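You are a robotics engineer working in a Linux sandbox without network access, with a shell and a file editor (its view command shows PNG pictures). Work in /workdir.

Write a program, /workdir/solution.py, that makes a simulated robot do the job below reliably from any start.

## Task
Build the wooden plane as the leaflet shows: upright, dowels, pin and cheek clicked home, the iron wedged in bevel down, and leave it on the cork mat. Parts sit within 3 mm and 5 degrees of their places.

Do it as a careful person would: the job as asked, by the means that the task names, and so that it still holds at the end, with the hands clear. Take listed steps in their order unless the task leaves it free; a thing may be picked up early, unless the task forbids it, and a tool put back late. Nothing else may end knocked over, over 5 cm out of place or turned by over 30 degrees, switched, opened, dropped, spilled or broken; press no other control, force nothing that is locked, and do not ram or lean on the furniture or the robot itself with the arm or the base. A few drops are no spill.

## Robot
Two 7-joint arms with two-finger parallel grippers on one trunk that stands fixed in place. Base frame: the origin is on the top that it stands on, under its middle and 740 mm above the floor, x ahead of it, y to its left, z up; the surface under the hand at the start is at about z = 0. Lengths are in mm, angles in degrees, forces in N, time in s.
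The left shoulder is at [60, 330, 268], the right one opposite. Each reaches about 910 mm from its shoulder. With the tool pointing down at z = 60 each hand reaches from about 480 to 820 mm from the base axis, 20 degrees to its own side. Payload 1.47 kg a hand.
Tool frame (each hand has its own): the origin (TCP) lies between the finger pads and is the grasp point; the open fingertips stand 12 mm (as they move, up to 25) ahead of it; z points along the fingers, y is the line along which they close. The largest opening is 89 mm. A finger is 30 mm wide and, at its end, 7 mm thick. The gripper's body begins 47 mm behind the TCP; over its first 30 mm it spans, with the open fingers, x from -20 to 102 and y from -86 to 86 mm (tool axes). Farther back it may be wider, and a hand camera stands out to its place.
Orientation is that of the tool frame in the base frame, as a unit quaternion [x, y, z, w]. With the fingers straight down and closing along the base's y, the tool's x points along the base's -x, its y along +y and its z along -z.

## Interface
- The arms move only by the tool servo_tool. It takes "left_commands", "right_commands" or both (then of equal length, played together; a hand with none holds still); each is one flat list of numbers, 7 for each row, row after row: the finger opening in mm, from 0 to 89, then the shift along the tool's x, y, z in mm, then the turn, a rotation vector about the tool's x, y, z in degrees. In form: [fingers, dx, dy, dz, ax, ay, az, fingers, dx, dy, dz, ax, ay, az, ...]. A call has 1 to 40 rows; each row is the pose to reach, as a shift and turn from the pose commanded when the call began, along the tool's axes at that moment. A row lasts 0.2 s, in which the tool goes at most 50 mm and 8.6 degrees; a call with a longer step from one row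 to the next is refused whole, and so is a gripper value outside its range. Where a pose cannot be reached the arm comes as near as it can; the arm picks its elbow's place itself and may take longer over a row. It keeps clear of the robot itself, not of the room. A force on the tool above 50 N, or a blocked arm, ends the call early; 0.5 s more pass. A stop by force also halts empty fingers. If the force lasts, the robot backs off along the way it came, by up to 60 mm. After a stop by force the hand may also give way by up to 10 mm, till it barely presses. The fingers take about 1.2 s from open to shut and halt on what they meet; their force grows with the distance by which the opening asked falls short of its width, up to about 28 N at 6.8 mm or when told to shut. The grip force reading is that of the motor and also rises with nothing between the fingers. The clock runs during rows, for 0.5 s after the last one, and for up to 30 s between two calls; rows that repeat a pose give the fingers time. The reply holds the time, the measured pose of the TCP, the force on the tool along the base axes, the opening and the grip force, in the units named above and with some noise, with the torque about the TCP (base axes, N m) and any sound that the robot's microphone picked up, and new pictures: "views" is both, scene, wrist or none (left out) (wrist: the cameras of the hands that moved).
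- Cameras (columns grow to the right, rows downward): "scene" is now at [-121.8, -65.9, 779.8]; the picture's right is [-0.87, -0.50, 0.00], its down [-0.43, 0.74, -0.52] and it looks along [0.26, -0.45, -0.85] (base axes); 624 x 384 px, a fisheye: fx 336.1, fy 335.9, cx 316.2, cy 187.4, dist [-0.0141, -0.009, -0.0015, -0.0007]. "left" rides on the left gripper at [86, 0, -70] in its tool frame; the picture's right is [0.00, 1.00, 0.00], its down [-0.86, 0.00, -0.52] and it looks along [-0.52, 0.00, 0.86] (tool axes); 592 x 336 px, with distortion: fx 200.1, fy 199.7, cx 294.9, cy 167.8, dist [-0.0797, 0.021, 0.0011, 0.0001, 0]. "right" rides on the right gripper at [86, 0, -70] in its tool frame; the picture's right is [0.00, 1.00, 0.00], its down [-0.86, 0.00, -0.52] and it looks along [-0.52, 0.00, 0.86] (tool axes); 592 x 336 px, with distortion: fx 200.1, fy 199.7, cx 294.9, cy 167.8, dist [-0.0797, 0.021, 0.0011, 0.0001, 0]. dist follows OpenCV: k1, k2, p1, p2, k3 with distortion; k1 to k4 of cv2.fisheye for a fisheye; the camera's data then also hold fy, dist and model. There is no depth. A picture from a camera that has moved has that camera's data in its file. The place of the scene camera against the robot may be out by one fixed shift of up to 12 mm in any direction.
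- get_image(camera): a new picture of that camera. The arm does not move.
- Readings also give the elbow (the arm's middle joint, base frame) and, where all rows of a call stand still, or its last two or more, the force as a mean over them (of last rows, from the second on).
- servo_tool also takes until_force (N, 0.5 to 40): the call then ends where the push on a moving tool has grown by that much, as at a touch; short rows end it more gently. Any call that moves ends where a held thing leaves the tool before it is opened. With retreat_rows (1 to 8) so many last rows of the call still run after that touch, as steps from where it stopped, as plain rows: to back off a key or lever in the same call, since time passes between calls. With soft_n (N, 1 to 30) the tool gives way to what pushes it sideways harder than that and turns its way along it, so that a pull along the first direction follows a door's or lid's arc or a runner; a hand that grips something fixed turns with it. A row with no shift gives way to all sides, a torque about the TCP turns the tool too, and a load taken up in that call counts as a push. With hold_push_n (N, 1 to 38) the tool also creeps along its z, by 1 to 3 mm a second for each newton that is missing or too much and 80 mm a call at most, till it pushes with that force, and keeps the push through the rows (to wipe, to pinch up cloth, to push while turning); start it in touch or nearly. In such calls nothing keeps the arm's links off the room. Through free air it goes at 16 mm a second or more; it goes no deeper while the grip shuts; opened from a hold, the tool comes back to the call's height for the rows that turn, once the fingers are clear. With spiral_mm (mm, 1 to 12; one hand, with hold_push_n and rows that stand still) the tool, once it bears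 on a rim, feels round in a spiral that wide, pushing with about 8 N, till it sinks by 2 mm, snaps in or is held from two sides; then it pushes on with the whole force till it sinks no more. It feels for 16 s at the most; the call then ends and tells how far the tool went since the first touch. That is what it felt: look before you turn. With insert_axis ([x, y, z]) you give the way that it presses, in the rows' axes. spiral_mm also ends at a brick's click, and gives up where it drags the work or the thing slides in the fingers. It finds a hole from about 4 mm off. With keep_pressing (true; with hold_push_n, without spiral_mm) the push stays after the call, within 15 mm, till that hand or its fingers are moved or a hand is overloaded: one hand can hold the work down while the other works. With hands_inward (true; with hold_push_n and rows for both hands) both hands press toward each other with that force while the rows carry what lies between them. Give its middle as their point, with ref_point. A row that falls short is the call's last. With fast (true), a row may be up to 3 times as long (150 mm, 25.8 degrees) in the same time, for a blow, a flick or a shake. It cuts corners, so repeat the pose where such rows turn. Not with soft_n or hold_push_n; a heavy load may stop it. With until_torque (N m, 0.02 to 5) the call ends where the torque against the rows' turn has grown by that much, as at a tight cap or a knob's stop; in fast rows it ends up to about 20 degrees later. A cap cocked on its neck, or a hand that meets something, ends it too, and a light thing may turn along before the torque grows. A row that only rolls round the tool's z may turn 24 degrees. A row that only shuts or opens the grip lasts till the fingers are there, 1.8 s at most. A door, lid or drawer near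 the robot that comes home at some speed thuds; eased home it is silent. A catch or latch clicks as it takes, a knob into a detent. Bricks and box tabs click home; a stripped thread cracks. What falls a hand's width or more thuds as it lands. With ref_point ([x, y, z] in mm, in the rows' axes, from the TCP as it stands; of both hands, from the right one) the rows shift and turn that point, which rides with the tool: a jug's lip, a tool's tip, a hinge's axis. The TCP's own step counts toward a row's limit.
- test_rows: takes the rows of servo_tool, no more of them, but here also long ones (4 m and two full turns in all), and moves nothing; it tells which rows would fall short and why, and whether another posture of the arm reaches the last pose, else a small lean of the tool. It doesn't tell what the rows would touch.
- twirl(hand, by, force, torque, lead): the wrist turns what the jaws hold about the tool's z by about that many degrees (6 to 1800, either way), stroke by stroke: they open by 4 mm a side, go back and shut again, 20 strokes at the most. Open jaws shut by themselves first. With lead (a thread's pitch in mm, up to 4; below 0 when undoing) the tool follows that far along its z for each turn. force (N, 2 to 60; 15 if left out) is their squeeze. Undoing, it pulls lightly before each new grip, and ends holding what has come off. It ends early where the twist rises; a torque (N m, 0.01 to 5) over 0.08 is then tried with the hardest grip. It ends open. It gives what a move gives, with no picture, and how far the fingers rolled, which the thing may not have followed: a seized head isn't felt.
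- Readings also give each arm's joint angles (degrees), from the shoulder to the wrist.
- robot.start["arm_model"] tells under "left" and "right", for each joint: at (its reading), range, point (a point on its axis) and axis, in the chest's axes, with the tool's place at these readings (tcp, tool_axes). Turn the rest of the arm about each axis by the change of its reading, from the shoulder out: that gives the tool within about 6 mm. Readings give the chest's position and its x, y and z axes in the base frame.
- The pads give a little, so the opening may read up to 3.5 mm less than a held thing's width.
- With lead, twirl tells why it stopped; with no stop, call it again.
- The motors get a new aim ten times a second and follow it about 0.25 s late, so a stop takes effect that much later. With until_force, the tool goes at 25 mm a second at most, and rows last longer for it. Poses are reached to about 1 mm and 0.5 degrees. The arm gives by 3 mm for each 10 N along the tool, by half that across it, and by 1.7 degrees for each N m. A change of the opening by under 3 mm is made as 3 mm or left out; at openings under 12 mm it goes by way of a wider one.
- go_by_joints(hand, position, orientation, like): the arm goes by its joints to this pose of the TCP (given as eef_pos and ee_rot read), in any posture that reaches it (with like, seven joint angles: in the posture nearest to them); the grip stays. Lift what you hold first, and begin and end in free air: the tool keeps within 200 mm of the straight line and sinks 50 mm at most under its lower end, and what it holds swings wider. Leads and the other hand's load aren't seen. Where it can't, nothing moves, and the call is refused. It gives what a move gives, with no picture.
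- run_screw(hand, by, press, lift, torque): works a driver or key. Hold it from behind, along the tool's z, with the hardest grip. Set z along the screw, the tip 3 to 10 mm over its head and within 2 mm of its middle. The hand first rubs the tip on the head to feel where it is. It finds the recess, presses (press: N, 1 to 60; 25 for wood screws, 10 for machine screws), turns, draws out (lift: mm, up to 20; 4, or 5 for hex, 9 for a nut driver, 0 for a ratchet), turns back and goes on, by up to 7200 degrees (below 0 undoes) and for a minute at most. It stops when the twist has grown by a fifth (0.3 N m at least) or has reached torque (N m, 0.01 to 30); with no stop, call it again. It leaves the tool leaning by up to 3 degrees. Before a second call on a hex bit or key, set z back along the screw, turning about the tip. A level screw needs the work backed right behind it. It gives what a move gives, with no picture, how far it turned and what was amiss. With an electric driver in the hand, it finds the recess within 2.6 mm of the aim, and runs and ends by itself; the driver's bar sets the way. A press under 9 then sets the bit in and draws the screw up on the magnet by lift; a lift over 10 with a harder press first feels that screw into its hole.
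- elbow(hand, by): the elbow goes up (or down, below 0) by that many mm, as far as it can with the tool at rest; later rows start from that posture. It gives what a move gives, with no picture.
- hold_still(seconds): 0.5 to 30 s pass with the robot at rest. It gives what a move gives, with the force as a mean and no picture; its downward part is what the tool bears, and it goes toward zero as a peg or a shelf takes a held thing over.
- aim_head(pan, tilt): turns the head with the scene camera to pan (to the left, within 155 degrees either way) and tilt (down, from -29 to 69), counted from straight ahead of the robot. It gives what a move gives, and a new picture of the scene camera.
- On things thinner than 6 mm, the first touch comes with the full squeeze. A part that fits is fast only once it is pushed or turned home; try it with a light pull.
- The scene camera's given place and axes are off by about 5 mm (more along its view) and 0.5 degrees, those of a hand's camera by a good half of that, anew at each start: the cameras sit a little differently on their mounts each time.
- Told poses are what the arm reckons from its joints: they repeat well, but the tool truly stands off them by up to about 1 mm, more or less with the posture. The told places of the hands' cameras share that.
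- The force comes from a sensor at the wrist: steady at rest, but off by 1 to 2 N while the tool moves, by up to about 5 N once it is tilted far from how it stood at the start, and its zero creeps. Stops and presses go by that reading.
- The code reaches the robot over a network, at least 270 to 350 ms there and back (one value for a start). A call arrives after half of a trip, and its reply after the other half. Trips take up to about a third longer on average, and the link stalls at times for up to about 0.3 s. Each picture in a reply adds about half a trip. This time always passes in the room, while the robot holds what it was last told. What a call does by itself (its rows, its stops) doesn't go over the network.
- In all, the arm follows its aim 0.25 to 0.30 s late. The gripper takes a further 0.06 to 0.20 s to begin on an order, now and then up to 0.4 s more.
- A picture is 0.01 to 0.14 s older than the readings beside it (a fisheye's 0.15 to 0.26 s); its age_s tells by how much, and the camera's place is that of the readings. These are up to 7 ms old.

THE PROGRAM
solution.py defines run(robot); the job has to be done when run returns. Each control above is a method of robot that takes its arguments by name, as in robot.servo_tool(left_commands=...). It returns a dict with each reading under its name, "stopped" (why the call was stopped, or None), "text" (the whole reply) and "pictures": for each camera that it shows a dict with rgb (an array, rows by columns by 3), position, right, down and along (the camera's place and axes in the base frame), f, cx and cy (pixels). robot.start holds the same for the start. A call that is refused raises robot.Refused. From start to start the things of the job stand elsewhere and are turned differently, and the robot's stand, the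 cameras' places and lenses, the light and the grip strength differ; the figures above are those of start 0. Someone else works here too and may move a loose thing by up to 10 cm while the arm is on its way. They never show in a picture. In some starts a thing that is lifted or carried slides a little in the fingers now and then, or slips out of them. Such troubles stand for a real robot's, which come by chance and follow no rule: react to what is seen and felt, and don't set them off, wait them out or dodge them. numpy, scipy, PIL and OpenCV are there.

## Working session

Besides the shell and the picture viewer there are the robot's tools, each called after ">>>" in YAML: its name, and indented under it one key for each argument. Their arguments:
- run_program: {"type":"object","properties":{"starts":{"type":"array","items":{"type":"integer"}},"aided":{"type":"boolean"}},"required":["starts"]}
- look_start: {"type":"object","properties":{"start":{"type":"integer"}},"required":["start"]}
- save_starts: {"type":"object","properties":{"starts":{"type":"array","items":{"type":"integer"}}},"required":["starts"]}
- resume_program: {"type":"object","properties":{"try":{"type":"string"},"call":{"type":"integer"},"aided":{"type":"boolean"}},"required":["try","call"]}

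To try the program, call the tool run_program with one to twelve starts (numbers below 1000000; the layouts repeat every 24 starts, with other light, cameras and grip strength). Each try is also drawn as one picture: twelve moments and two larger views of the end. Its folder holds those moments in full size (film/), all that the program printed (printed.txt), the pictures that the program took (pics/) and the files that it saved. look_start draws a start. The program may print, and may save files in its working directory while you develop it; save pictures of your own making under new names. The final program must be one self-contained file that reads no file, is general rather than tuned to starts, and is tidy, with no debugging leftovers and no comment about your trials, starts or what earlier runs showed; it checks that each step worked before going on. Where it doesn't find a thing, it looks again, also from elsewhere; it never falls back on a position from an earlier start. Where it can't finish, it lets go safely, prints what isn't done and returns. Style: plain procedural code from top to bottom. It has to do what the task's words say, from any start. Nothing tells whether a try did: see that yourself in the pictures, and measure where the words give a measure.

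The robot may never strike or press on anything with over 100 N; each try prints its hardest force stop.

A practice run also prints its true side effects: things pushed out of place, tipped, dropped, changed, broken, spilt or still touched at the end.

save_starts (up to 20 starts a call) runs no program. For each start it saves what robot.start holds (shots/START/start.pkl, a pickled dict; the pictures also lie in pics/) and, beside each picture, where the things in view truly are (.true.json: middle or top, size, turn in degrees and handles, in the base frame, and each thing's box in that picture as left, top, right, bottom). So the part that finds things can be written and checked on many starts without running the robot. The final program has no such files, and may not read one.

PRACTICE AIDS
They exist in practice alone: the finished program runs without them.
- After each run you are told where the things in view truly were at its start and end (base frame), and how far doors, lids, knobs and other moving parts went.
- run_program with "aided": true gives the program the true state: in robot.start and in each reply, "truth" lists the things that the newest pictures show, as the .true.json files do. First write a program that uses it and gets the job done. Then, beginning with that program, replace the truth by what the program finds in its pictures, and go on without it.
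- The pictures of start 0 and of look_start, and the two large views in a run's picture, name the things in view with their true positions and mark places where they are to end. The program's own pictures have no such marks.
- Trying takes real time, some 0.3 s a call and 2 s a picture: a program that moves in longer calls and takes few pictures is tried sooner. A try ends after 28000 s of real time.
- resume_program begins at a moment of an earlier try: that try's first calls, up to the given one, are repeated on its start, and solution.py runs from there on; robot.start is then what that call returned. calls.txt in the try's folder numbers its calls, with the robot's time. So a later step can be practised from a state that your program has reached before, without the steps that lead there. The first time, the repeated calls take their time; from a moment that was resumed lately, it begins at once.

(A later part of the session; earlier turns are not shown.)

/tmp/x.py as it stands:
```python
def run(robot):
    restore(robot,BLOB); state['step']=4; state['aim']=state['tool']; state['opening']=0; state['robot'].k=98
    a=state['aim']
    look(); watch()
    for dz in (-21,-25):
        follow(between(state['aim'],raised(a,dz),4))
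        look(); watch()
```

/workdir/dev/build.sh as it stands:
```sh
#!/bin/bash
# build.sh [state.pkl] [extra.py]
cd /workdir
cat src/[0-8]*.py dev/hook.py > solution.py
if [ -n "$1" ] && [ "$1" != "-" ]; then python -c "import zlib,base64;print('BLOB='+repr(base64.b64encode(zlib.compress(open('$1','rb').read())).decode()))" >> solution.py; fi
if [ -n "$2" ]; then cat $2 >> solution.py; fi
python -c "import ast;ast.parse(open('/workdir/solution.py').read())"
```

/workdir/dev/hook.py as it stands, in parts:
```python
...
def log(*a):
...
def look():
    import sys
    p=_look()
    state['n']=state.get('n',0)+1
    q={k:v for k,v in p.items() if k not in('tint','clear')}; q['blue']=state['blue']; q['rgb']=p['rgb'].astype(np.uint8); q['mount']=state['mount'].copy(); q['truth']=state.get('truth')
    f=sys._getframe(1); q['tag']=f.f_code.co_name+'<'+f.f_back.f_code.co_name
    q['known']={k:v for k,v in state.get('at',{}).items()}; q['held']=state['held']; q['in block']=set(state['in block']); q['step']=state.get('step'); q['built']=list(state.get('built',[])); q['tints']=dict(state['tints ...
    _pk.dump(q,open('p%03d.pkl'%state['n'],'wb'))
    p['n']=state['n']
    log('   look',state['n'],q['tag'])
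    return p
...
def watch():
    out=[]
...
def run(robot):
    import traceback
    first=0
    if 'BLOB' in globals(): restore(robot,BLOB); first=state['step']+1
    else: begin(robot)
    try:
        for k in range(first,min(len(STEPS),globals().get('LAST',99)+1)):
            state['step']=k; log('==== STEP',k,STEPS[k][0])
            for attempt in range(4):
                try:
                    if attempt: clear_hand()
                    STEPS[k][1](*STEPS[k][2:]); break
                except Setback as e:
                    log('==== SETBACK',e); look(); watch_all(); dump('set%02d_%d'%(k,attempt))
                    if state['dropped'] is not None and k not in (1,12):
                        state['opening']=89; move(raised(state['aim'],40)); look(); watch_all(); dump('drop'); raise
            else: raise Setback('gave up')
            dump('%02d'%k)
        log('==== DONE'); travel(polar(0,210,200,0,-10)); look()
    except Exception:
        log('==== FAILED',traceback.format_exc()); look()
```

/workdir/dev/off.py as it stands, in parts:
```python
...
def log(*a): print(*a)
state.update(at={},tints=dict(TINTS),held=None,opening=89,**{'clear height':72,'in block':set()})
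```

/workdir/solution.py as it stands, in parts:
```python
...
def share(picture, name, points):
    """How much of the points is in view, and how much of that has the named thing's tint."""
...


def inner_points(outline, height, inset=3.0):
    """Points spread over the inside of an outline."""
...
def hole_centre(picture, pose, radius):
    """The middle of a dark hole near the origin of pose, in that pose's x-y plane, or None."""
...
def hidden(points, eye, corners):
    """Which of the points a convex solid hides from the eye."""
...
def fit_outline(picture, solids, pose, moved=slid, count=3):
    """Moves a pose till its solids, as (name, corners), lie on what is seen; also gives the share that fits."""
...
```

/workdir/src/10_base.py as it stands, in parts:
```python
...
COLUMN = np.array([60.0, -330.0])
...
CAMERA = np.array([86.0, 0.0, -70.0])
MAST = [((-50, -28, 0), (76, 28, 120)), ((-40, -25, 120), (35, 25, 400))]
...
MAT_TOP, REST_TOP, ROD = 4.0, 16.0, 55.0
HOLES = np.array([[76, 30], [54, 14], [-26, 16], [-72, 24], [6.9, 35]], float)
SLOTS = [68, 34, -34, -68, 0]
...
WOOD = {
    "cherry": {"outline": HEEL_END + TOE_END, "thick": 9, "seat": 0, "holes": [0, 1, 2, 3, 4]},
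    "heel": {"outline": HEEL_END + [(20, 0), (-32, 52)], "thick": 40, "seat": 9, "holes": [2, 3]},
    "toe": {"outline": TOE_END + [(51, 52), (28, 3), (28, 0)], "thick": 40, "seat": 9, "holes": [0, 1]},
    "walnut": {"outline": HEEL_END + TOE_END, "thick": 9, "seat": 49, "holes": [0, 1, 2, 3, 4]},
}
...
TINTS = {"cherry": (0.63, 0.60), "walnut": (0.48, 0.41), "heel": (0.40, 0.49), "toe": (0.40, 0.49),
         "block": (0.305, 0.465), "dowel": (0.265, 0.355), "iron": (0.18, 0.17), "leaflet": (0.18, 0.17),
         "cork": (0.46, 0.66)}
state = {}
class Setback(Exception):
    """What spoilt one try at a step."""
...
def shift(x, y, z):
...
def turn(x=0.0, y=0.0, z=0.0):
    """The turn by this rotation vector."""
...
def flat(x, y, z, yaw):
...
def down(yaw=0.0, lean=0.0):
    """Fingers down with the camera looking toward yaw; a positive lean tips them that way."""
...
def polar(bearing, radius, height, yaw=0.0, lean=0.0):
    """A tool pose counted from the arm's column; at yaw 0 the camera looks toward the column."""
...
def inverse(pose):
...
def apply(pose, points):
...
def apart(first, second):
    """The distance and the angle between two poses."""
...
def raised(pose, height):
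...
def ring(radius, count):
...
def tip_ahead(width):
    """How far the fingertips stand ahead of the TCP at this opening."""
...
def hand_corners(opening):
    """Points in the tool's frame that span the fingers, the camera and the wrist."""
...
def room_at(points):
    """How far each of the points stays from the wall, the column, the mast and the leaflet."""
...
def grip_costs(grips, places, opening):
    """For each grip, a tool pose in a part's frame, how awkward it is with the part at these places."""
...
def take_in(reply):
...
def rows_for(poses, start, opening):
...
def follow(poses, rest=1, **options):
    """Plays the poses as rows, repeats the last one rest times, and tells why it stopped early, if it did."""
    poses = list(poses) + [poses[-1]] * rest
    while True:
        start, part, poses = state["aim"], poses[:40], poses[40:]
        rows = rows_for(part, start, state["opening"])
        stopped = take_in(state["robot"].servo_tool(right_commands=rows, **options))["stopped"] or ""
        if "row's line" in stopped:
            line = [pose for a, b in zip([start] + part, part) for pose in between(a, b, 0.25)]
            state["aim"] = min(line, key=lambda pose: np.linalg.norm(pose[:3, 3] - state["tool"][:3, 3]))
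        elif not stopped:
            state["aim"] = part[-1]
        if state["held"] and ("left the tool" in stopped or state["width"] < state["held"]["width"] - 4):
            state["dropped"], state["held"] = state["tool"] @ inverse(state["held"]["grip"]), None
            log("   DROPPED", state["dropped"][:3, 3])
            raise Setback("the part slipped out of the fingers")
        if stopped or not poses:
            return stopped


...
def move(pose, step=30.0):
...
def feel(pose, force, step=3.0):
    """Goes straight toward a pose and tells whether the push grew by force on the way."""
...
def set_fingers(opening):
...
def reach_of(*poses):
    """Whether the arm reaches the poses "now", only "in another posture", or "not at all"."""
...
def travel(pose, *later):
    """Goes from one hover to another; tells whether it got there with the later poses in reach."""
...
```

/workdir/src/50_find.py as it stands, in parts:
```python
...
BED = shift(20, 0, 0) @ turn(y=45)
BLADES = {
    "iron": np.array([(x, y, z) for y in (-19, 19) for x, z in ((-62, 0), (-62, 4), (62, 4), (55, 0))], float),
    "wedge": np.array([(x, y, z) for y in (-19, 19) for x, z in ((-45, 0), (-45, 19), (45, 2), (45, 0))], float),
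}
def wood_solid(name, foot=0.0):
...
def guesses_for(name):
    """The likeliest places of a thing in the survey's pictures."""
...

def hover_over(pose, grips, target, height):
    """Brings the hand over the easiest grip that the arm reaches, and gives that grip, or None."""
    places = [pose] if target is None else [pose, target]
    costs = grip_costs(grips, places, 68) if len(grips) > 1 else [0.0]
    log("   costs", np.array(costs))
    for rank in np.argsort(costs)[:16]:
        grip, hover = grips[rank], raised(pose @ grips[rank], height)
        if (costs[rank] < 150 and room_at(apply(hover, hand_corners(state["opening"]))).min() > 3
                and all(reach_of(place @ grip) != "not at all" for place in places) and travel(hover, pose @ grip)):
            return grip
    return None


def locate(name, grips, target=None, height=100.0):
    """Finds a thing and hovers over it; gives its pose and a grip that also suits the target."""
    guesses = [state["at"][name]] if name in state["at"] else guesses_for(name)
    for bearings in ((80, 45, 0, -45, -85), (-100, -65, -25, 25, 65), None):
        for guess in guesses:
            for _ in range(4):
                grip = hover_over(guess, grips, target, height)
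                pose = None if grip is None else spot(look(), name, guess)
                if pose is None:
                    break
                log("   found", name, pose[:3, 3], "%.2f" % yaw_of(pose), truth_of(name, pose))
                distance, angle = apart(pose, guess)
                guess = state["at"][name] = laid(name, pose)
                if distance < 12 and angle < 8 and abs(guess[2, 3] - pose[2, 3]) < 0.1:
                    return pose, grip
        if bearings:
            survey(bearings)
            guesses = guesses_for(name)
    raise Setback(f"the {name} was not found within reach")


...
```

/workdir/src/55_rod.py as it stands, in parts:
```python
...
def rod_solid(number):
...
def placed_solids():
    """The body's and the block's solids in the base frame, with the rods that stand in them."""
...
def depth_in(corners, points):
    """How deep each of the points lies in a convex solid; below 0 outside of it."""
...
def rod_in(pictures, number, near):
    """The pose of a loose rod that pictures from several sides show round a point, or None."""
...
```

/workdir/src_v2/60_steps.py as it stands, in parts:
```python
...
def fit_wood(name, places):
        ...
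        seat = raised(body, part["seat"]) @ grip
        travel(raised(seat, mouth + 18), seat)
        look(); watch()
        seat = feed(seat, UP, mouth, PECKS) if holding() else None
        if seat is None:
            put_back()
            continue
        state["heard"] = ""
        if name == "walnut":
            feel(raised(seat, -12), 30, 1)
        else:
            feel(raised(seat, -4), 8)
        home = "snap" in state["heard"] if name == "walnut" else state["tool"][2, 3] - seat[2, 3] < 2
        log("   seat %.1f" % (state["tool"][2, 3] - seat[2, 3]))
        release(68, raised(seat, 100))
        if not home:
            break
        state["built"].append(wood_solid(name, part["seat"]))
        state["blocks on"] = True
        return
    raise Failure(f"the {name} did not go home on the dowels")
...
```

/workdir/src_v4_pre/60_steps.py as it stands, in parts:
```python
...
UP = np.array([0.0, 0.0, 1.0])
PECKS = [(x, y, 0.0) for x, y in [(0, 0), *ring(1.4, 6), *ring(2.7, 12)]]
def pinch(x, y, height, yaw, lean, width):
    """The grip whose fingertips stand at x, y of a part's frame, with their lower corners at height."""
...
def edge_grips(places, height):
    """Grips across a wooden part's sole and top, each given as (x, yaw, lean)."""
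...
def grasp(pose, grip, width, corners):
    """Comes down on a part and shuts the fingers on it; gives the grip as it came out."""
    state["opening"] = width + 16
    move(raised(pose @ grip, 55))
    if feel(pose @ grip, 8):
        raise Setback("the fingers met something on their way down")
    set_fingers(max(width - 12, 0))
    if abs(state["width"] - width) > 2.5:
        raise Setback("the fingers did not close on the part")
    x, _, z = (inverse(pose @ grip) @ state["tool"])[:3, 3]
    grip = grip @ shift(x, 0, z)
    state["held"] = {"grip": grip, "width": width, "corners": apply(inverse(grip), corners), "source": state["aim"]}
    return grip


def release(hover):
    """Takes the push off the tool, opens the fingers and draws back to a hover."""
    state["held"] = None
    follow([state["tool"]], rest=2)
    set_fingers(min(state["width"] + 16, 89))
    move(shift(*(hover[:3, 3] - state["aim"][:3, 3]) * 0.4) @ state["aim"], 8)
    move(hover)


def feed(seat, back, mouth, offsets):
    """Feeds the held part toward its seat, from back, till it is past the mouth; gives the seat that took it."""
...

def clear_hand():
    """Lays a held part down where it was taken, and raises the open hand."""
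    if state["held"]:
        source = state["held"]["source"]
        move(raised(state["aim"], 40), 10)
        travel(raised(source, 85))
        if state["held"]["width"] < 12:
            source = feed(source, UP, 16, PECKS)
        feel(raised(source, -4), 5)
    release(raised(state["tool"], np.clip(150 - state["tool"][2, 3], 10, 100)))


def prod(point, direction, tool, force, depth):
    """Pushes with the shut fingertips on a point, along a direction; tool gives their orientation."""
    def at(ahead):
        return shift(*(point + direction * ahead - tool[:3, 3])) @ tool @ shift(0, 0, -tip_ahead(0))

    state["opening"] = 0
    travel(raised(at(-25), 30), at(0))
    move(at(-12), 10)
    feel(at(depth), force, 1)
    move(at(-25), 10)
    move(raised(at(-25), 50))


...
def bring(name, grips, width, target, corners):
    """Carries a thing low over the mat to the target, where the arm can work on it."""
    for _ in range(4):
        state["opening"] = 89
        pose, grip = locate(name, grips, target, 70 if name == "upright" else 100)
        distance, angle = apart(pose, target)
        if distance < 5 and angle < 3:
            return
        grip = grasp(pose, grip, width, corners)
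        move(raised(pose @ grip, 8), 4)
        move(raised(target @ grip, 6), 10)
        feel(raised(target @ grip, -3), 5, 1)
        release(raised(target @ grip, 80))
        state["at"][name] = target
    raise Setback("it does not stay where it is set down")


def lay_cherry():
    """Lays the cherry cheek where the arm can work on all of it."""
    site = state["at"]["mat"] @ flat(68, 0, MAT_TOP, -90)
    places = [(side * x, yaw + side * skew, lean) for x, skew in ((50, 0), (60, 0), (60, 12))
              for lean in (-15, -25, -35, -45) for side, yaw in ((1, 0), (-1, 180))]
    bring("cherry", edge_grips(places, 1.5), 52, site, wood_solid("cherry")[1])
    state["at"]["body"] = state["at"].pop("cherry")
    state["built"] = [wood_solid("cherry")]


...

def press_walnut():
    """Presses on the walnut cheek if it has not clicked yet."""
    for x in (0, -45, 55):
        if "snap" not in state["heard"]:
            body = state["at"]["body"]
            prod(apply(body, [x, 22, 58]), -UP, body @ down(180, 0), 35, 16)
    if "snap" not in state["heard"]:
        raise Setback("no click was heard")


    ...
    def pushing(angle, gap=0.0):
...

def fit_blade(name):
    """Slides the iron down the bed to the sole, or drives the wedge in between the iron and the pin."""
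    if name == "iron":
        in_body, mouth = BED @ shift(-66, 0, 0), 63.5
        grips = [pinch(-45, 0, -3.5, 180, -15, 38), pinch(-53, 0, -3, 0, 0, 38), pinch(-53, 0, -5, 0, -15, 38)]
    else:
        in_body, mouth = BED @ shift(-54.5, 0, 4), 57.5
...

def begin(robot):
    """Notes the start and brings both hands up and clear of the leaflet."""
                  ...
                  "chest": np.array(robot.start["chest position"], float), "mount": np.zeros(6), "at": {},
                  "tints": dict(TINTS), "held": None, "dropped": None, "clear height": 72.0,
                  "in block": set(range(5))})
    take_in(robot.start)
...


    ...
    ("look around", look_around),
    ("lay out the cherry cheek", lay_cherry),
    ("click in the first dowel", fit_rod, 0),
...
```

```bash
cd /workdir; python - <<'E'
f='src/55_rod.py'; s=open(f).read()
s+='''

def find_rod(number):
    """Looks for a loose rod where it left the fingers, then at its slot, then all over the table."""
    slot = state["at"]["block"] @ shift(SLOTS[number], 0, 24)
    state["opening"] = 89
    for place in [state["let go"], slot] + [polar(bearing, 260, 0) for bearing in (0, 35, 70, 100)]:
        near = place[:3, 3]
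        for _ in range(2):
            x, y = near[:2] - COLUMN
            bearing, radius = np.degrees(np.arctan2(y, x)), np.clip(np.hypot(x, y), 190, 420)
            views = [polar(bearing, radius, 110, yaw, -10) for yaw in (-70, 0, 70)]
            pictures = [look() for view in views if room_at(apply(view, hand_corners(89))).min() > 3 and travel(view)]
            rod = rod_in(pictures, number, near) if len(pictures) > 1 else None
            if rod is None:
                break
            if np.linalg.norm(rod[:2, 3] - near[:2]) < 60:
                return rod
            near = rod[:3, 3]
        if place is slot and all(hole_centre(picture, slot, 5) is None for picture in pictures):
            return raised(slot, -16)
    raise Setback("the rod that left the fingers was not found")


def clear_of_things(tools, opening):
    """Those of the tool poses in which the hand meets none of the things that lie about."""
    solids = [corners for _, corners in placed_solids()]
    for name in ("heel", "toe"):
        solids += [apply(pose, wood_solid(name)[1]) for pose in guesses_for(name)[:1]]
    tops = np.vstack([inner_points(cv2.convexHull(corners[:, :2].astype(np.float32))[:, 0], corners[:, 2].max(), 0)
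                      for corners in solids])
    half, tip, corners = opening / 2, tip_ahead(opening), hand_corners(opening)
    finger = [(half, tip), (half + 7.5, tip), (half, -47), (half + 25, -47)]
    hand = [corners[corners[:, 2] < 0]] + [[(x, side * y, z) for x in (-15.5, 15.5) for y, z in finger] for side in (-1, 1)]
    return [tool for tool in tools
            if all(depth_in(part, apply(inverse(raised(tool, 3)), tops)).max() < 0 for part in hand)]
'''
open(f,'w').write(s)

f='src/50_find.py'; s=open(f).read()
a=s.index('def hover_over'); b=s.index('def locate')
s=s[:a]+'''def behind_mast(tool, height):
    """Whether the mast hides the place of a grip from the camera that hovers over it."""
    low, high = MAST[0]
    around = np.c_[tool[:2, 3] + ring(30, 8), np.full(8, tool[2, 3])]
    return hidden(around, apply(raised(tool, height), CAMERA), np.array(list(itertools.product(*zip(low, high))))).any()


def hover_over(pose, grips, target, height):
    """Brings the hand over the easiest grip that the arm reaches, and gives that grip, or None."""
    places = [pose] if target is None else [pose, target]
    costs = grip_costs(grips, places, 68) if len(grips) != 1 else np.zeros(1)
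    costs = costs + [30 * behind_mast(pose @ grip, height) for grip in grips]
    log("   costs", np.array(costs))
    for rank in np.argsort(costs)[:16]:
        grip, hover = grips[rank], raised(pose @ grips[rank], height)
        if (costs[rank] < 150 and room_at(apply(hover, hand_corners(state["opening"]))).min() > 3
                and all(reach_of(place @ grip) != "not at all" for place in places) and travel(hover, pose @ grip)):
            return grip
    return None


'''+s[b:]
open(f,'w').write(s)

f='src/10_base.py'; s=open(f).read()
s=s.replace('''            state["dropped"], state["held"] = state["tool"] @ inverse(state["held"]["grip"]), None
            log("   DROPPED", state["dropped"][:3, 3])
''','''            state["let go"], state["held"] = state["tool"], None
            log("   DROPPED", state["tool"][:3, 3])
''')
open(f,'w').write(s)

f='src/60_steps.py'; s=open(f).read()
s=s.replace('''    if feel(pose @ grip, 8):
        raise Setback("the fingers met something on their way down")
    set_fingers(max(width - 12, 0))''','''    if feel(pose @ grip, 8) and state["tool"][2, 3] > (pose @ grip)[2, 3] + 3:
        raise Setback("the fingers met something on their way down")
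    set_fingers(max(width - 12, 0))''')
s=s.replace('''    state["held"] = None
    follow([state["tool"]], rest=2)''','''    state["let go"], state["held"] = state["tool"], None
    follow([state["tool"]], rest=2)''')
a=s.index('def clear_hand'); b=s.index('def prod')
s=s[:a]+'''def clear_hand():
    """Lays a held part down where it was taken, and raises the open hand."""
    if state["held"]:
        source, lowest = state["held"]["source"], apply(state["aim"], state["held"]["corners"])[:, 2].min()
        move(raised(state["aim"], max(state["clear height"] - lowest, 5)), 10)
        travel(raised(source, 85))
        move(raised(source, 30))
        feel(raised(source, -4), 5)
    release(raised(state["tool"], np.clip(150 - state["tool"][2, 3], 10, 100)))


'''+s[b:]
a=s.index('def lay_cherry'); b=s.index('def press_walnut')
s=s[:a]+'''def lay_body(name="body"):
    """Lays the cherry cheek, with all that is on it, where the arm can work on all of it."""
    site = state["at"]["mat"] @ flat(68, 0, MAT_TOP, -90)
    distance, angle = apart(state["at"][name], site)
    if name == "cherry" or distance > 20 or angle > 10:
        places = [(side * x, yaw + side * skew, lean) for x, skew in ((50, 0), (60, 0), (60, 12))
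                  for lean in (-15, -25, -35, -45) for side, yaw in ((1, 0), (-1, 180))]
        bring(name, edge_grips(places, 1.5), 52, site, wood_solid("cherry")[1])
    state["at"]["body"] = state["at"][name]


def stand_rod(number):
    """Finds a rod that has left the fingers, stands it on the cherry cheek if it lies, and gives its place."""
    corners = rod_solid(number)[1]
    width = np.ptp(corners[:, 0])
    for _ in range(4):
        rod = find_rod(number)
        if rod[2, 2] > 0.95:
            return shift(*apply(rod, [0, 0, ROD / 2])[:2], 6)
        other_end = rod @ shift(0, 0, ROD) @ turn(x=180)
        tools = []
        for along, lean, end in itertools.product((44, 36, 28), (20, 12, 28), [rod, other_end][:1 + (rod[2, 2] < 0.2)]):
            x, y, z = apply(end, [0, 0, along])
            toward = np.degrees(np.arctan2(-end[1, 2], -end[0, 2]))
            tools.append(pinch(x, y, max(z - 10, rod[2, 3] - width / 2 - 1), toward, lean, width))
        tool = hover_over(np.eye(4), clear_of_things(tools, width + 16), None, 85)
        if tool is None:
            raise Setback("there is no room for the fingers beside the fallen rod")
        rod = rod if tool[:3, 0] @ rod[:3, 2] > 0 else other_end
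        grip = grasp(rod, inverse(rod) @ tool, width, corners)
        move(raised(tool, 85), 10)
        tools = [state["at"]["body"] @ flat(x, 38, 9, yaw) @ grip for x in (-48, 34) for yaw in range(0, 360, 20)]
        tool = hover_over(np.eye(4), clear_of_things(tools, width + 16), None, 70)
        if tool is None:
            raise Setback("there is no room to stand the fallen rod up")
        move(raised(tool, 10), 10)
        feel(raised(tool, -6), 3, 1)
        release(raised(tool @ shift(0, 0, -40), 75))
    raise Setback("the fallen rod does not stay on its end")


def fit_rod(number):
    """Takes a dowel or the pin from its slot in the block and clicks it into its hole in the cherry cheek."""
    lay_body()
    name, corners = rod_solid(number)
    width, in_cheek = np.ptp(corners[:, 0]), shift(*HOLES[number], 3)
    hold = shift(0, 0, ROD) @ down(0, -15 if number < 2 else 15)
    state["opening"] = 89
    if number in state["in block"]:
        block, grip = locate("block", [flat(SLOTS[number], 0, 8, yaw) @ hold for yaw in (0, 180)], height=75)
        tool = block @ grip
    else:
        place = stand_rod(number)
        tools = [place @ turn(z=yaw) @ hold for yaw in range(0, 360, 30)]
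        tool = hover_over(np.eye(4), clear_of_things(tools, width + 16), None, 75)
        if tool is None:
            raise Setback("the rod stands out of the hand's reach")
    grip = grasp(tool @ inverse(hold), hold, width, corners)
    state["in block"].discard(number)
    move(raised(tool, 78), 10)
    body, _ = locate("body", [in_cheek @ grip], height=75)
    beside = body @ shift(0, 10, 6) @ in_cheek @ grip
    move(raised(beside, 16), 15)
    look(); watch()
    if not feel(raised(beside, -10), 3, 2):
        raise Setback("the rod's end did not meet the cheek")
    log("   probe %.1f" % (state["tool"][2, 3] - beside[2, 3]))
    seat = raised(body @ in_cheek @ grip, state["tool"][2, 3] - beside[2, 3])
    move(raised(state["aim"], 5), 5)
    move(raised(seat, 11), 5)
    state["heard"] = ""
    seat = feed(seat, UP, 6, PECKS)
    for force in (24, 32):
        if "snap" not in state["heard"]:
            feel(raised(seat, -force * 0.42), force - max(state["force"][2], 0), 1)
    if "snap" not in state["heard"]:
        raise Setback("no click was heard")
    state["built"].append((name, apply(in_cheek, corners)))
    release(raised(seat, 75))


def fit_wood(name, places):
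    """Slides a block or the walnut cheek down over the rods; the cheek is pressed till it clicks."""
    lay_body()
    part = WOOD[name]
    grips = edge_grips(places, 1.5 if name == "walnut" else 20)
    mouth = 58 - part["seat"]
    state["opening"] = 89
    _, grip = locate(name, grips, raised(state["at"]["body"], part["seat"]))
    body, _ = locate("body", [raised(grip, part["seat"])])
    source, grip = locate(name, grips, raised(body, part["seat"]))
    grip = grasp(source, grip, 52, wood_solid(name)[1])
    move(raised(source @ grip, 80), 15)
    seat = raised(body, part["seat"]) @ grip
    if not travel(raised(seat, mouth + 18), seat):
        raise Setback("the arm did not get over the body")
    look(); watch()
    state["heard"] = ""
    seat = feed(seat, UP, mouth, PECKS)
    held, state["held"] = state["held"], None
    feel(raised(seat, -14), 30, 1) if name == "walnut" else feel(raised(seat, -4), 8)
    log("   seat %.1f" % (state["tool"][2, 3] - seat[2, 3]))
    if "snap" not in state["heard"] and state["tool"][2, 3] - seat[2, 3] > 6 and state["width"] > 48:
        state["held"] = held
        raise Setback("it did not come down on its seat")
    release(raised(seat, 100))
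    in_view, alike = share(look(), name, apply(body, inner_points(part["outline"], part["seat"] + part["thick"])))
    log("   CHECK", name, "%.2f %.2f" % (in_view, alike)); watch()
    if alike < 0.5:
        raise Setback("it is not seen on the body")
    state["built"].append(wood_solid(name, part["seat"]))


'''+s[b:]
s=s.replace('''    state["opening"] = 89
    body, _ = locate("body", [raised(pushing(0, -34), 5)], height=80)''','''    lay_body()
    state["opening"] = 89
    body, _ = locate("body", [raised(pushing(0, -34), 5)], height=80)''')
a=s.index('def fit_blade'); b=s.index('def begin')
s=s[:a]+'''def drive_home(name, bed, grip):
    """Pushes the held iron down to the mat, or the held wedge in till it is tight or has reached its place."""
    if name == "iron":
        feel(bed @ shift(0, 0, -0.5) @ grip, 5, 1)
        return
    for depth in np.arange(-1.0, 16.0, 1.25):
        follow([bed @ shift(depth, 0, -0.2 - 0.2 * depth) @ grip])
        sunk = (bed @ grip)[2, 3] - state["tool"][2, 3]
        log("   drive %.1f sunk %.1f F %.1f" % (depth, sunk, np.linalg.norm(state["force"])))
        if sunk > 1.5 or np.linalg.norm(state["force"]) > 26:
            return


def fit_blade(name):
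    """Slides the iron down the bed to the sole, or drives the wedge in between the iron and the pin."""
    if name == "iron":
        in_body, mouth, near = BED @ shift(-58, 0, 0), 71.5, -18
        grips = [pinch(-45, 0, -3.5, 180, -15, 38), pinch(-53, 0, -3, 0, 0, 38), pinch(-53, 0, -5, 0, -15, 38)]
    else:
        in_body, mouth, near = BED @ shift(-55.7, 0, 4), 56.3, -8
        grips = [pinch(-30, 0, 1, yaw, lean, 38) for yaw, lean in ((180, -15), (0, 0), (0, -15), (0, 10))]
    state["opening"] = 89
    body, _ = locate("upright", [shift(-20, 0, 42) @ down(180, -35)], height=90)
    source, grip = locate(name, grips, body @ in_body, 80)
    grip = grasp(source, grip, 38, BLADES[name])
    move(raised(source @ grip, 10), 4)
    move(raised(source @ grip, 105), 15)
    bed = body @ in_body
    back, across = -bed[:3, 0], bed[:3, 1]
    seat = bed @ shift(0, 0, 1.8) @ grip
    if not travel(raised(shift(*back * (mouth + 8)) @ seat, 45), seat):
        raise Setback("the arm did not get over the body")
    move(shift(*back * (mouth + 8)) @ seat, 10)
    look(); watch()
    place = feed(seat, back, mouth - 3, [across * side for side in (0, 1.2, -1.2, 2.4, -2.4)])
    bed = shift(*(place[:3, 3] - seat[:3, 3])) @ bed
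    state["held"], state["clear height"] = None, 102.0
    feel(bed @ shift(near, 0, 1.2) @ grip, 8, 2)
    butt = BLADES[name].copy()
    butt[butt[:, 0] > 0] += (butt[butt[:, 0] < 0] - butt[butt[:, 0] > 0]) * 0.65
    for _ in range(3):
        drive_home(name, bed, grip)
        release(raised(state["tool"] @ shift(0, 0, -30), 40))
        seen, fitting = fit_outline(look(), [(name, butt)], bed)
        log("   CHECK", name, (inverse(bed) @ seen)[:3, 3], "%.2f" % fitting); watch()
        if fitting < 0.4:
            raise Setback("it is not seen in the body")
        if (inverse(bed) @ seen)[0, 3] > -4:
            return
        grip = grasp(seen, grip, 38, BLADES[name])
        state["held"] = None
    raise Setback("it does not go home")


'''+s[b:]
s=s.replace('''"tints": dict(TINTS), "held": None, "dropped": None, "clear height": 72.0,
                  "in block": set(range(5))})''','''"held": None, "clear height": 72.0, "in block": set(range(5)), "built": [wood_solid("cherry")]})''')
s=s.replace('("lay out the cherry cheek", lay_cherry)','("lay out the cherry cheek", lay_body, "cherry")')
open(f,'w').write(s)

f='src/50_find.py'; s=open(f).read()
s=s.replace('''for x, z in ((-62, 0), (-62, 4), (62, 4), (55, 0))]''','''for x, z in ((-62, 0), (-62, 4), (55, 0), (62, 4))]''').replace('((-45, 0), (-45, 19), (45, 2), (45, 0))','((-45, 0), (-45, 19), (45, 0), (45, 2))')
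open(f,'w').write(s)
f='dev/hook.py'; s=open(f).read()
s=s.replace("; q['tints']=dict(state['tints'])","")
a=s.index("                    if state['dropped']"); b=s.index("            else: raise Setback('gave up')")
s=s[:a]+s[b:]
s=s.replace("range(4):\n                try:","range(5):\n                try:")
open(f,'w').write(s)
E
sed -i "s/tints=dict(TINTS),//" dev/off.py; dev/build.sh; python -m pyflakes solution.py 2>/dev/null | head
```

```text
(no output)
```

```bash
cd /workdir; python - <<'E'
f='src/60_steps.py'; s=open(f).read()
s=s.replace('''    feel(raised(seat, -14), 30, 1) if name == "walnut" else feel(raised(seat, -4), 8)
''','''    if name == "walnut":
        feel(raised(seat, -14), 30, 1)
    else:
        feel(raised(seat, -4), 8)
''')
s=s.replace('''    for depth in np.arange(-1.0, 16.0, 1.25):
''','''    for depth in np.arange((inverse(bed) @ state["aim"] @ inverse(grip))[0, 3] + 1.25, 16, 1.25):
''').replace("56.3, -8","56.3, -4")
s=s.replace('''    butt = BLADES[name].copy()
    butt[butt[:, 0] > 0] += (butt[butt[:, 0] < 0] - butt[butt[:, 0] > 0]) * 0.65
''','''    thick_end, thin_end = (BLADES[name][side * BLADES[name][:, 0] > 0] for side in (-1, 1))
    butt = np.vstack([thick_end, 0.65 * thick_end + 0.35 * thin_end])
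''')
open(f,'w').write(s)
E
cat > dev/inject.py <<'E'

# test rig: opens the fingers at a random moment of a carry
_rng=np.random.default_rng()
_follow=follow; _grasp=grasp
def grasp(pose,grip,width,corners):
    g=_grasp(pose,grip,width,corners)
    import sys
    state['fuse']=None
    if state['step'] in DROPS and state['step'] not in state.setdefault('dropped steps',[]) and sys._getframe(1).f_code.co_name!='stand_rod':
        state['dropped steps'].append(state['step'])
        if _rng.random()<CHANCE: state['fuse']=int(_rng.integers(*DROPS[state['step']]))
    return g
def follow(poses,rest=1,**options):
    if state['held'] and state.get('fuse') is not None and not options:
        poses=list(poses)
        if len(poses)>state['fuse']:
            k=min(state['fuse'],34); state['fuse']=None; w=state['held']['width']
            tail=(poses[k:k+2]+[poses[min(k+1,len(poses)-1)]]*3)[:5]
            rows=rows_for(poses[:k],state['aim'],state['opening'])+rows_for(tail[:3],state['aim'],w+12)+rows_for(tail[3:],state['aim'],state['opening'])
            take_in(state['robot'].servo_tool(right_commands=rows)); state['let go'],state['held']=state['tool'],None
            log('   INJECTED DROP',state['tool'][:3,3]); raise Setback('the part slipped out of the fingers')
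        state['fuse']-=len(poses)
    return _follow(poses,rest,**options)
E
(cat dev/inject.py; echo "DROPS={k:(3,30) for k in range(2,7)}; CHANCE=0.6; LAST=6") > /tmp/x.py; dev/build.sh - /tmp/x.py
```

```text
(no output)
```

>>> run_program:
  starts: [100,103,107,111]
  aided: true

```text
start 100: the program ran to its end; ended at 445 s after 211 calls; force stops 0; side effects: none; picture: runs/039_start100/film.png
truly, at the start (base frame, mm): cork mat top [165.0, -330.0, 4.0], turned -90.0 degrees; cherry plane cheek middle [223.0, -336.0, 9.0], turned -91.0 degrees; heel block middle [142.0, -94.0, 20.0], turned -83.0 degrees; toe block middle [56.0, -136.0, 20.0], turned -64.0 degrees; thick plane iron middle [246.0, -566.0, 18.0], turned -72.0 degrees; plane wedge middle [180.0, -588.0, 21.0], turned -72.0 degrees; plane dowel middle [302.0, -81.0, 36.0], turned -67.0 degrees; plane dowel middle [329.0, -144.0, 36.0], turned -67.0 degrees; plane dowel middle [342.0, -175.0, 36.0], turned -67.0 degrees; brass cross pin middle [316.0, -112.0, 36.0], turned -67.0 degrees; walnut plane cheek middle [0.0, -573.0, 5.0], turned -94.0 degrees; dowel block middle [316.0, -112.0, 12.0], turned -67.0 degrees; ribbed rest middle [213.0, -577.0, 8.0], turned -72.0 degrees; raised panel middle [225.0, 108.0, 9.0], turned -90.0 degrees; raised panel middle [225.0, 200.0, 9.0], turned -90.0 degrees; wooden plane leaflet middle [454.0, -451.0, 133.0], turned -77.0 degrees
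truly, at the end (base frame, mm): cork mat top [165.0, -330.0, 4.0], turned -90.0 degrees; cherry plane cheek middle [257.0, -328.0, 9.0], turned -90.0 degrees; heel block middle [142.0, -94.0, 20.0], turned -83.0 degrees; toe block middle [56.0, -136.0, 20.0], turned -64.0 degrees; thick plane iron middle [246.0, -566.0, 18.0], turned -72.0 degrees; plane wedge middle [180.0, -588.0, 21.0], turned -72.0 degrees; plane dowel middle [291.0, -250.0, 8.0], turned -133.0 degrees; plane dowel middle [247.0, -303.0, 35.0], turned -90.0 degrees; plane dowel middle [246.0, -383.0, 35.0], turned -89.0 degrees; plane dowel middle [262.0, -404.0, 35.0], turned 44.0 degrees; brass cross pin middle [311.0, -114.0, 36.0], turned -66.0 degrees; dowel block middle [311.0, -114.0, 12.0], turned -66.0 degrees; wooden plane leaflet middle [454.0, -451.0, 133.0], turned -77.0 degrees; ribbed rest middle [213.0, -577.0, 8.0], turned -72.0 degrees; raised panel middle [225.0, 108.0, 9.0], turned -90.0 degrees; turned door knob middle [65.0, 86.0, 32.0], turned -90.0 degrees

start 103: the program ran to its end; ended at 421 s after 187 calls; force stops 0; side effects: none; picture: runs/039_start103/film.png
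truly, at the start (base frame, mm): cork mat top [165.0, -330.0, 4.0], turned -90.0 degrees; cherry plane cheek middle [224.0, -335.0, 9.0], turned -79.0 degrees; heel block middle [175.0, -120.0, 20.0], turned -105.0 degrees; toe block middle [63.0, -88.0, 20.0], turned -94.0 degrees; thick plane iron middle [277.0, -597.0, 18.0], turned -109.0 degrees; plane wedge middle [211.0, -575.0, 21.0], turned -109.0 degrees; plane dowel middle [271.0, -43.0, 36.0], turned -92.0 degrees; plane dowel middle [270.0, -77.0, 36.0], turned -92.0 degrees; plane dowel middle [268.0, -145.0, 36.0], turned -92.0 degrees; plane dowel middle [267.0, -179.0, 36.0], turned -92.0 degrees; brass cross pin middle [269.0, -111.0, 36.0], turned -92.0 degrees; walnut plane cheek middle [54.0, -595.0, 5.0], turned -99.0 degrees; wooden plane leaflet middle [451.0, -280.0, 133.0], turned -83.0 degrees; ribbed rest middle [244.0, -586.0, 8.0], turned -109.0 degrees; dowel block middle [269.0, -111.0, 12.0], turned -92.0 degrees; raised panel middle [225.0, 108.0, 9.0], turned -90.0 degrees
truly, at the end (base frame, mm): cork mat top [165.0, -330.0, 4.0], turned -90.0 degrees; cherry plane cheek middle [259.0, -339.0, 8.0], turned -88.0 degrees; heel block middle [175.0, -120.0, 20.0], turned -105.0 degrees; toe block middle [63.0, -88.0, 20.0], turned -94.0 degrees; thick plane iron middle [277.0, -597.0, 18.0], turned -109.0 degrees; plane wedge middle [211.0, -575.0, 21.0], turned -109.0 degrees; plane dowel middle [303.0, -278.0, 4.0], turned 179.0 degrees; plane dowel middle [249.0, -393.0, 35.0], turned -88.0 degrees; plane dowel middle [266.0, -415.0, 35.0], turned -53.0 degrees; brass cross pin middle [269.0, -111.0, 36.0], turned -92.0 degrees; walnut plane cheek middle [54.0, -595.0,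 5.0], turned -99.0 degrees; wooden plane leaflet middle [451.0, -280.0, 133.0], turned -83.0 degrees; dowel block middle [269.0, -111.0, 12.0], turned -92.0 degrees; ribbed rest middle [244.0, -586.0, 8.0], turned -109.0 degrees; raised panel middle [225.0, 108.0, 9.0], turned -90.0 degrees; panelled door leaflet middle [479.0, 420.0, 133.0], turned -90.0 degrees

start 107: the program ran to its end; ended at 401 s after 166 calls; force stops 0; side effects: none; picture: runs/039_start107/film.png
truly, at the start (base frame, mm): cork mat top [165.0, -330.0, 4.0], turned -90.0 degrees; cherry plane cheek middle [186.0, -331.0, 9.0], turned -88.0 degrees; heel block middle [166.0, -93.0, 20.0], turned -108.0 degrees; toe block middle [74.0, -80.0, 20.0], turned -77.0 degrees; thick plane iron middle [261.0, -550.0, 18.0], turned -87.0 degrees; plane wedge middle [191.0, -554.0, 21.0], turned -87.0 degrees; plane dowel middle [305.0, -45.0, 36.0], turned -94.0 degrees; plane dowel middle [303.0, -79.0, 36.0], turned -94.0 degrees; plane dowel middle [298.0, -147.0, 36.0], turned -94.0 degrees; plane dowel middle [296.0, -181.0, 36.0], turned -94.0 degrees; brass cross pin middle [301.0, -113.0, 36.0], turned -94.0 degrees; walnut plane cheek middle [57.0, -589.0, 5.0], turned -71.0 degrees; ribbed rest middle [226.0, -552.0, 8.0], turned -87.0 degrees; dowel block middle [301.0, -113.0, 12.0], turned -94.0 degrees; wooden plane leaflet middle [475.0, -302.0, 133.0], turned -98.0 degrees; raised panel middle [225.0, 108.0, 9.0], turned -90.0 degrees
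truly, at the end (base frame, mm): cork mat top [165.0, -330.0, 4.0], turned -90.0 degrees; cherry plane cheek middle [259.0, -330.0, 9.0], turned -90.0 degrees; heel block middle [166.0, -93.0, 20.0], turned -108.0 degrees; toe block middle [74.0, -80.0, 20.0], turned -77.0 degrees; thick plane iron middle [261.0, -550.0, 18.0], turned -87.0 degrees; plane wedge middle [191.0, -554.0, 21.0], turned -87.0 degrees; plane dowel middle [323.0, -355.0, 4.0], turned -93.0 degrees; walnut plane cheek middle [57.0, -589.0, 5.0], turned -71.0 degrees; wooden plane leaflet middle [475.0, -302.0, 133.0], turned -98.0 degrees; ribbed rest middle [226.0, -552.0, 8.0], turned -87.0 degrees; dowel block middle [301.0, -113.0, 12.0], turned -94.0 degrees; panelled door leaflet middle [479.0, 420.0, 133.0], turned -90.0 degrees; raised panel middle [225.0, 200.0, 9.0], turned -90.0 degrees; raised panel middle [225.0, 108.0, 9.0], turned -90.0 degrees

start 111: the program ran to its end; ended at 623 s after 275 calls; force stops 0; side effects: none; picture: runs/039_start111/film.png
truly, at the start (base frame, mm): cork mat top [165.0, -330.0, 4.0], turned -90.0 degrees; cherry plane cheek middle [216.0, -337.0, 9.0], turned -91.0 degrees; heel block middle [156.0, -82.0, 20.0], turned -100.0 degrees; toe block middle [48.0, -126.0, 20.0], turned -64.0 degrees; thick plane iron middle [233.0, -602.0, 18.0], turned -119.0 degrees; plane wedge middle [171.0, -568.0, 21.0], turned -119.0 degrees; plane dowel middle [255.0, -1.0, 36.0], turned -90.0 degrees; plane dowel middle [255.0, -35.0, 36.0], turned -90.0 degrees; plane dowel middle [255.0, -103.0, 36.0], turned -90.0 degrees; plane dowel middle [255.0, -137.0, 36.0], turned -90.0 degrees; brass cross pin middle [255.0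, -69.0, 36.0], turned -90.0 degrees; walnut plane cheek middle [-9.0, -564.0, 5.0], turned -86.0 degrees; ribbed rest middle [202.0, -585.0, 8.0], turned -119.0 degrees; wooden plane leaflet middle [468.0, -262.0, 133.0], turned -87.0 degrees; dowel block middle [255.0, -69.0, 12.0], turned -90.0 degrees; raised panel middle [225.0, 108.0, 9.0], turned -90.0 degrees
truly, at the end (base frame, mm): cork mat top [165.0, -330.0, 4.0], turned -90.0 degrees; cherry plane cheek middle [263.0, -330.0, 9.0], turned -91.0 degrees; heel block middle [156.0, -82.0, 20.0], turned -100.0 degrees; toe block middle [48.0, -126.0, 20.0], turned -64.0 degrees; thick plane iron middle [233.0, -602.0, 18.0], turned -119.0 degrees; plane wedge middle [171.0, -568.0, 21.0], turned -119.0 degrees; plane dowel middle [302.0, -227.0, 7.0], turned -65.0 degrees; plane dowel middle [253.0, -304.0, 35.0], turned -91.0 degrees; plane dowel middle [250.0, -384.0, 35.0], turned -123.0 degrees; plane dowel middle [266.0, -406.0, 35.0], turned 154.0 degrees; brass cross pin middle [252.0, -69.0, 36.0], turned -90.0 degrees; dowel block middle [252.0, -69.0, 12.0], turned -90.0 degrees; wooden plane leaflet middle [468.0, -262.0, 133.0], turned -87.0 degrees; raised panel middle [225.0, 108.0, 9.0], turned -90.0 degrees; ribbed rest middle [202.0, -585.0, 8.0], turned -119.0 degrees; turned door knob middle [65.0, 86.0, 32.0], turned -90.0 degrees
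```

```bash
cd /workdir; for s in 100 103 107 111; do echo == $s; grep -E "==== S|INJECT|DROPPED|      rod|probe|FAILED|Error" runs/039_start$s/log.txt | cut -c1-130 | uniq | head -40; done
```

```text
== 100
==== STEP 0 look around
==== STEP 1 lay out the cherry cheek
==== STEP 2 click in the first dowel
   INJECTED DROP [ 340.7 -176.4  140.8]
==== SETBACK the part slipped out of the fingers
      rod [ 357.89 -170.4    27.87] [-0.59 -0.81  0.02] 0.94 0.94
      rod [ 267.19 -276.47   44.98] [ 0.01 -0.    1.  ] 0.92 0.93
   probe -7.0
==== STEP 3 click in the second dowel
   probe 0.0
==== STEP 4 click in the third dowel
   probe -0.1
==== STEP 5 click in the fourth dowel
   INJECTED DROP [ 261.9 -243.4  137.1]
==== SETBACK the part slipped out of the fingers
      rod [ 289.51 -250.58    9.36] [-0.73  0.69  0.02] 0.98 0.98
==== SETBACK there is no room for the fingers beside the fallen rod
      rod [ 289.33 -250.6     8.9 ] [-0.73  0.69  0.01] 0.98 0.98
==== SETBACK there is no room for the fingers beside the fallen rod
      rod [ 289.55 -250.63    9.03] [-0.73  0.68  0.  ] 0.98 0.98
==== SETBACK there is no room for the fingers beside the fallen rod
      rod [ 289.45 -250.59    8.68] [-0.73  0.69  0.01] 0.98 0.98
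==== SETBACK there is no room for the fingers beside the fallen rod
==== FAILED Traceback (most recent call last):
== 103
==== STEP 0 look around
==== STEP 1 lay out the cherry cheek
==== STEP 2 click in the first dowel
   INJECTED DROP [ 281.9 -398.   137.5]
==== SETBACK the part slipped out of the fingers
      rod [ 293.35 -385.76   35.94] [-0.05  0.01  1.  ] 0.96 0.96
   probe 2.0
==== STEP 3 click in the second dowel
   probe 0.1
==== STEP 4 click in the third dowel
   INJECTED DROP [ 268.3 -280.5  138.3]
==== SETBACK the part slipped out of the fingers
      rod [ 303.03 -278.02    5.61] [ 0.02  1.   -0.  ] 0.99 0.99
==== SETBACK the fingers met something on their way down
      rod [ 302.9  -278.07    6.35] [0.03 1.   0.01] 0.96 0.98
==== SETBACK the fingers met something on their way down
      rod [ 302.77 -278.13    5.45] [ 0.02  1.   -0.  ] 0.97 0.98
==== SETBACK the fingers met something on their way down
      rod [ 302.66 -278.27    5.12] [-0.02 -1.    0.01] 0.96 0.98
==== SETBACK there is no room for the fingers beside the fallen rod
==== FAILED Traceback (most recent call last):
== 107
==== STEP 0 look around
==== STEP 1 lay out the cherry cheek
==== STEP 2 click in the first dowel
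   INJECTED DROP [ 282.1 -377.8  138. ]
==== SETBACK the part slipped out of the fingers
      rod [ 322.69 -357.05    4.98] [-1.    0.04  0.  ] 0.96 0.99
      rod [328.   -66.7   16.33] [ 0.1   0.98 -0.17] 0.70 0.57
      rod [ 322.42 -356.96    4.13] [-1.    0.05  0.01] 0.97 0.97
==== SETBACK the fingers met something on their way down
      rod [ 322.42 -356.69    4.51] [-1.    0.05  0.01] 0.97 0.98
==== SETBACK the fingers met something on their way down
      rod [ 322.79 -356.97    4.62] [-1.    0.05  0.  ] 0.96 0.98
==== SETBACK the fingers met something on their way down
      rod [ 322.48 -356.89    4.56] [ 1.   -0.05  0.  ] 0.95 0.98
==== SETBACK the fingers met something on their way down
==== FAILED Traceback (most recent call last):
== 111
==== STEP 0 look around
==== STEP 1 lay out the cherry cheek
==== STEP 2 click in the first dowel
   probe -0.3
   INJECTED DROP [ 266.7 -404.7   71.6]
==== SETBACK the part slipped out of the fingers
      rod [ 266.41 -404.28   41.57] [ 0.   -0.02  1.  ] 0.80 0.84
   probe -2.7
==== STEP 3 click in the second dowel
   INJECTED DROP [ 259.1 -380.1   83.6]
==== SETBACK the part slipped out of the fingers
      rod [ 257.33 -380.83   47.46] [ 0.01 -0.06  1.  ] 0.65 0.68
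      rod [ 383.01 -162.59   33.82] [-0.46  0.68  0.58] 0.68 0.38
      rod [ 256.38 -381.44   44.83] [0.03 0.   1.  ] 0.82 0.78
      rod [ 257.35 -381.47   45.88] [-0.02 -0.    1.  ] 0.81 0.79
   probe -6.9
==== STEP 4 click in the third dowel
   probe 0.0
==== STEP 5 click in the fourth dowel
   INJECTED DROP [ 267.9 -241.7  136.5]
==== SETBACK the part slipped out of the fingers
      rod [ 301.28 -226.42    7.17] [-0.94 -0.3   0.15] 0.99 0.98
      rod [ 300.83 -226.42    7.41] [ 0.94  0.3  -0.15] 0.97 0.98
==== SETBACK the fingers met something on their way down
      rod [ 301.06 -226.28    7.54] [-0.94 -0.3   0.14] 0.98 0.98
==== SETBACK the fingers met something on their way down
      rod [ 300.94 -226.6     6.98] [-0.94 -0.3   0.14] 0.98 0.99
==== SETBACK the fingers met something on their way down
      rod [ 301.16 -226.27    7.39] [-0.94 -0.3   0.15] 0.98 0.98
==== SETBACK the fingers met something on their way down
==== FAILED Traceback (most recent call last):
```

```bash
cd /workdir; for s in 107 103 111; do echo == $s; grep -B7 -m1 "met something" runs/039_start$s/log.txt | cut -c1-200;  grep -A1 -m1 "met something" runs/039_start$s/log.txt | tail -1; done; grep -A1 -m1 "no room" runs/039_start100/log.txt | tail -1
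```

```text
== 107
80 travel<hover_over<stand_rod  t192 [301.4, -351.3, 169.1] F [-0.7, 0.1, 0.2] w 88.3 q -16 -50 8 166 11 60 124  
81 travel<hover_over<stand_rod  t194 [298.9, -355.1, 125.6] F [-0.5, -0.3, -0.3] w 88.3 q -22 -62 21 181 32 48 143  
82 travel<hover_over<stand_rod  t195 [298.8, -355.0, 125.5] F [-0.5, -0.3, -0.1] w 88.3 q -24 -63 24 180 34 49 142  
83 take_posture<travel<hover_over  t201 [297.6, -355.3, 111.4] F [-0.4, -0.3, -0.1] w 88.3 q -63 -33 31 165 -130 -36 -69  
84 take_posture<travel<hover_over  t202 [297.6, -356.2, 112.2] F [-0.3, 0.0, -0.1] w 88.3 q -62 -33 31 165 -130 -35 -69  
86 move<grasp<grasp  t204 [297.6, -356.2, 81.7] F [-0.7, -0.5, -0.2] w 37.1 q -59 -25 28 168 -125 -26 -77  
87 feel<grasp<grasp {'until_force': 8} t209 [298.0, -357.3, 32.5] F [-1.4, -1.1, 4.9] w 14.1 q 2 -11 -30 168 -137 -4 -68 TOUCH 
==== SETBACK the fingers met something on their way down
   look 24 run<<module>
== 103
135 travel<find_rod<stand_rod  t309 [268.9, -280.7, 109.8] F [0.7, -0.2, -0.3] w 88.8 q 54 -80 -61 172 -55 76 -36  
   look 27 find_rod<stand_rod
      rod [ 303.03 -278.02    5.61] [ 0.02  1.   -0.  ] 0.99 0.99
   costs [0.]
138 travel<hover_over<stand_rod  t315 [304.6, -250.3, 113.7] F [-0.9, 1.1, 1.3] w 88.8 q 89 -28 -52 153 -43 74 -21  
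140 move<grasp<grasp  t318 [303.9, -250.7, 83.9] F [-1.0, 1.0, 1.0] w 24.4 q 90 -22 -56 155 -43 66 -20  
141 feel<grasp<grasp {'until_force': 8} t323 [304.8, -249.4, 33.1] F [-1.3, 0.7, 2.2] w 24.4 q 97 -5 -65 157 -37 48 -24 TOUCH 
==== SETBACK the fingers met something on their way down
   look 28 run<<module>
== 111
216 travel<find_rod<stand_rod  t477 [327.3, -218.6, 109.5] F [0.3, -0.5, 0.3] w 88.7 q 81 -65 -70 159 -57 64 -32  
   look 49 find_rod<stand_rod
      rod [ 300.83 -226.42    7.41] [ 0.94  0.3  -0.15] 0.97 0.98
   costs [130.58 104.3  163.85 116.12  89.84 149.4    5.75 101.97   5.56  75.98  10.93 135.84]
219 travel<hover_over<stand_rod  t485 [295.5, -228.6, 110.1] F [0.4, -0.9, 0.1] w 88.7 q 80 -83 -63 171 -73 81 -123  
221 move<grasp<grasp  t487 [294.9, -228.1, 79.9] F [0.5, -0.3, 0.1] w 23.5 q 79 -81 -72 173 -81 77 -122  
222 feel<grasp<grasp {'until_force': 8} t492 [295.6, -228.0, 31.5] F [0.7, -0.1, 1.0] w 24.1 q 81 -77 -87 173 -96 71 -119 TOUCH 
==== SETBACK the fingers met something on their way down
   look 50 run<<module>
   look 33 run<<module>
```

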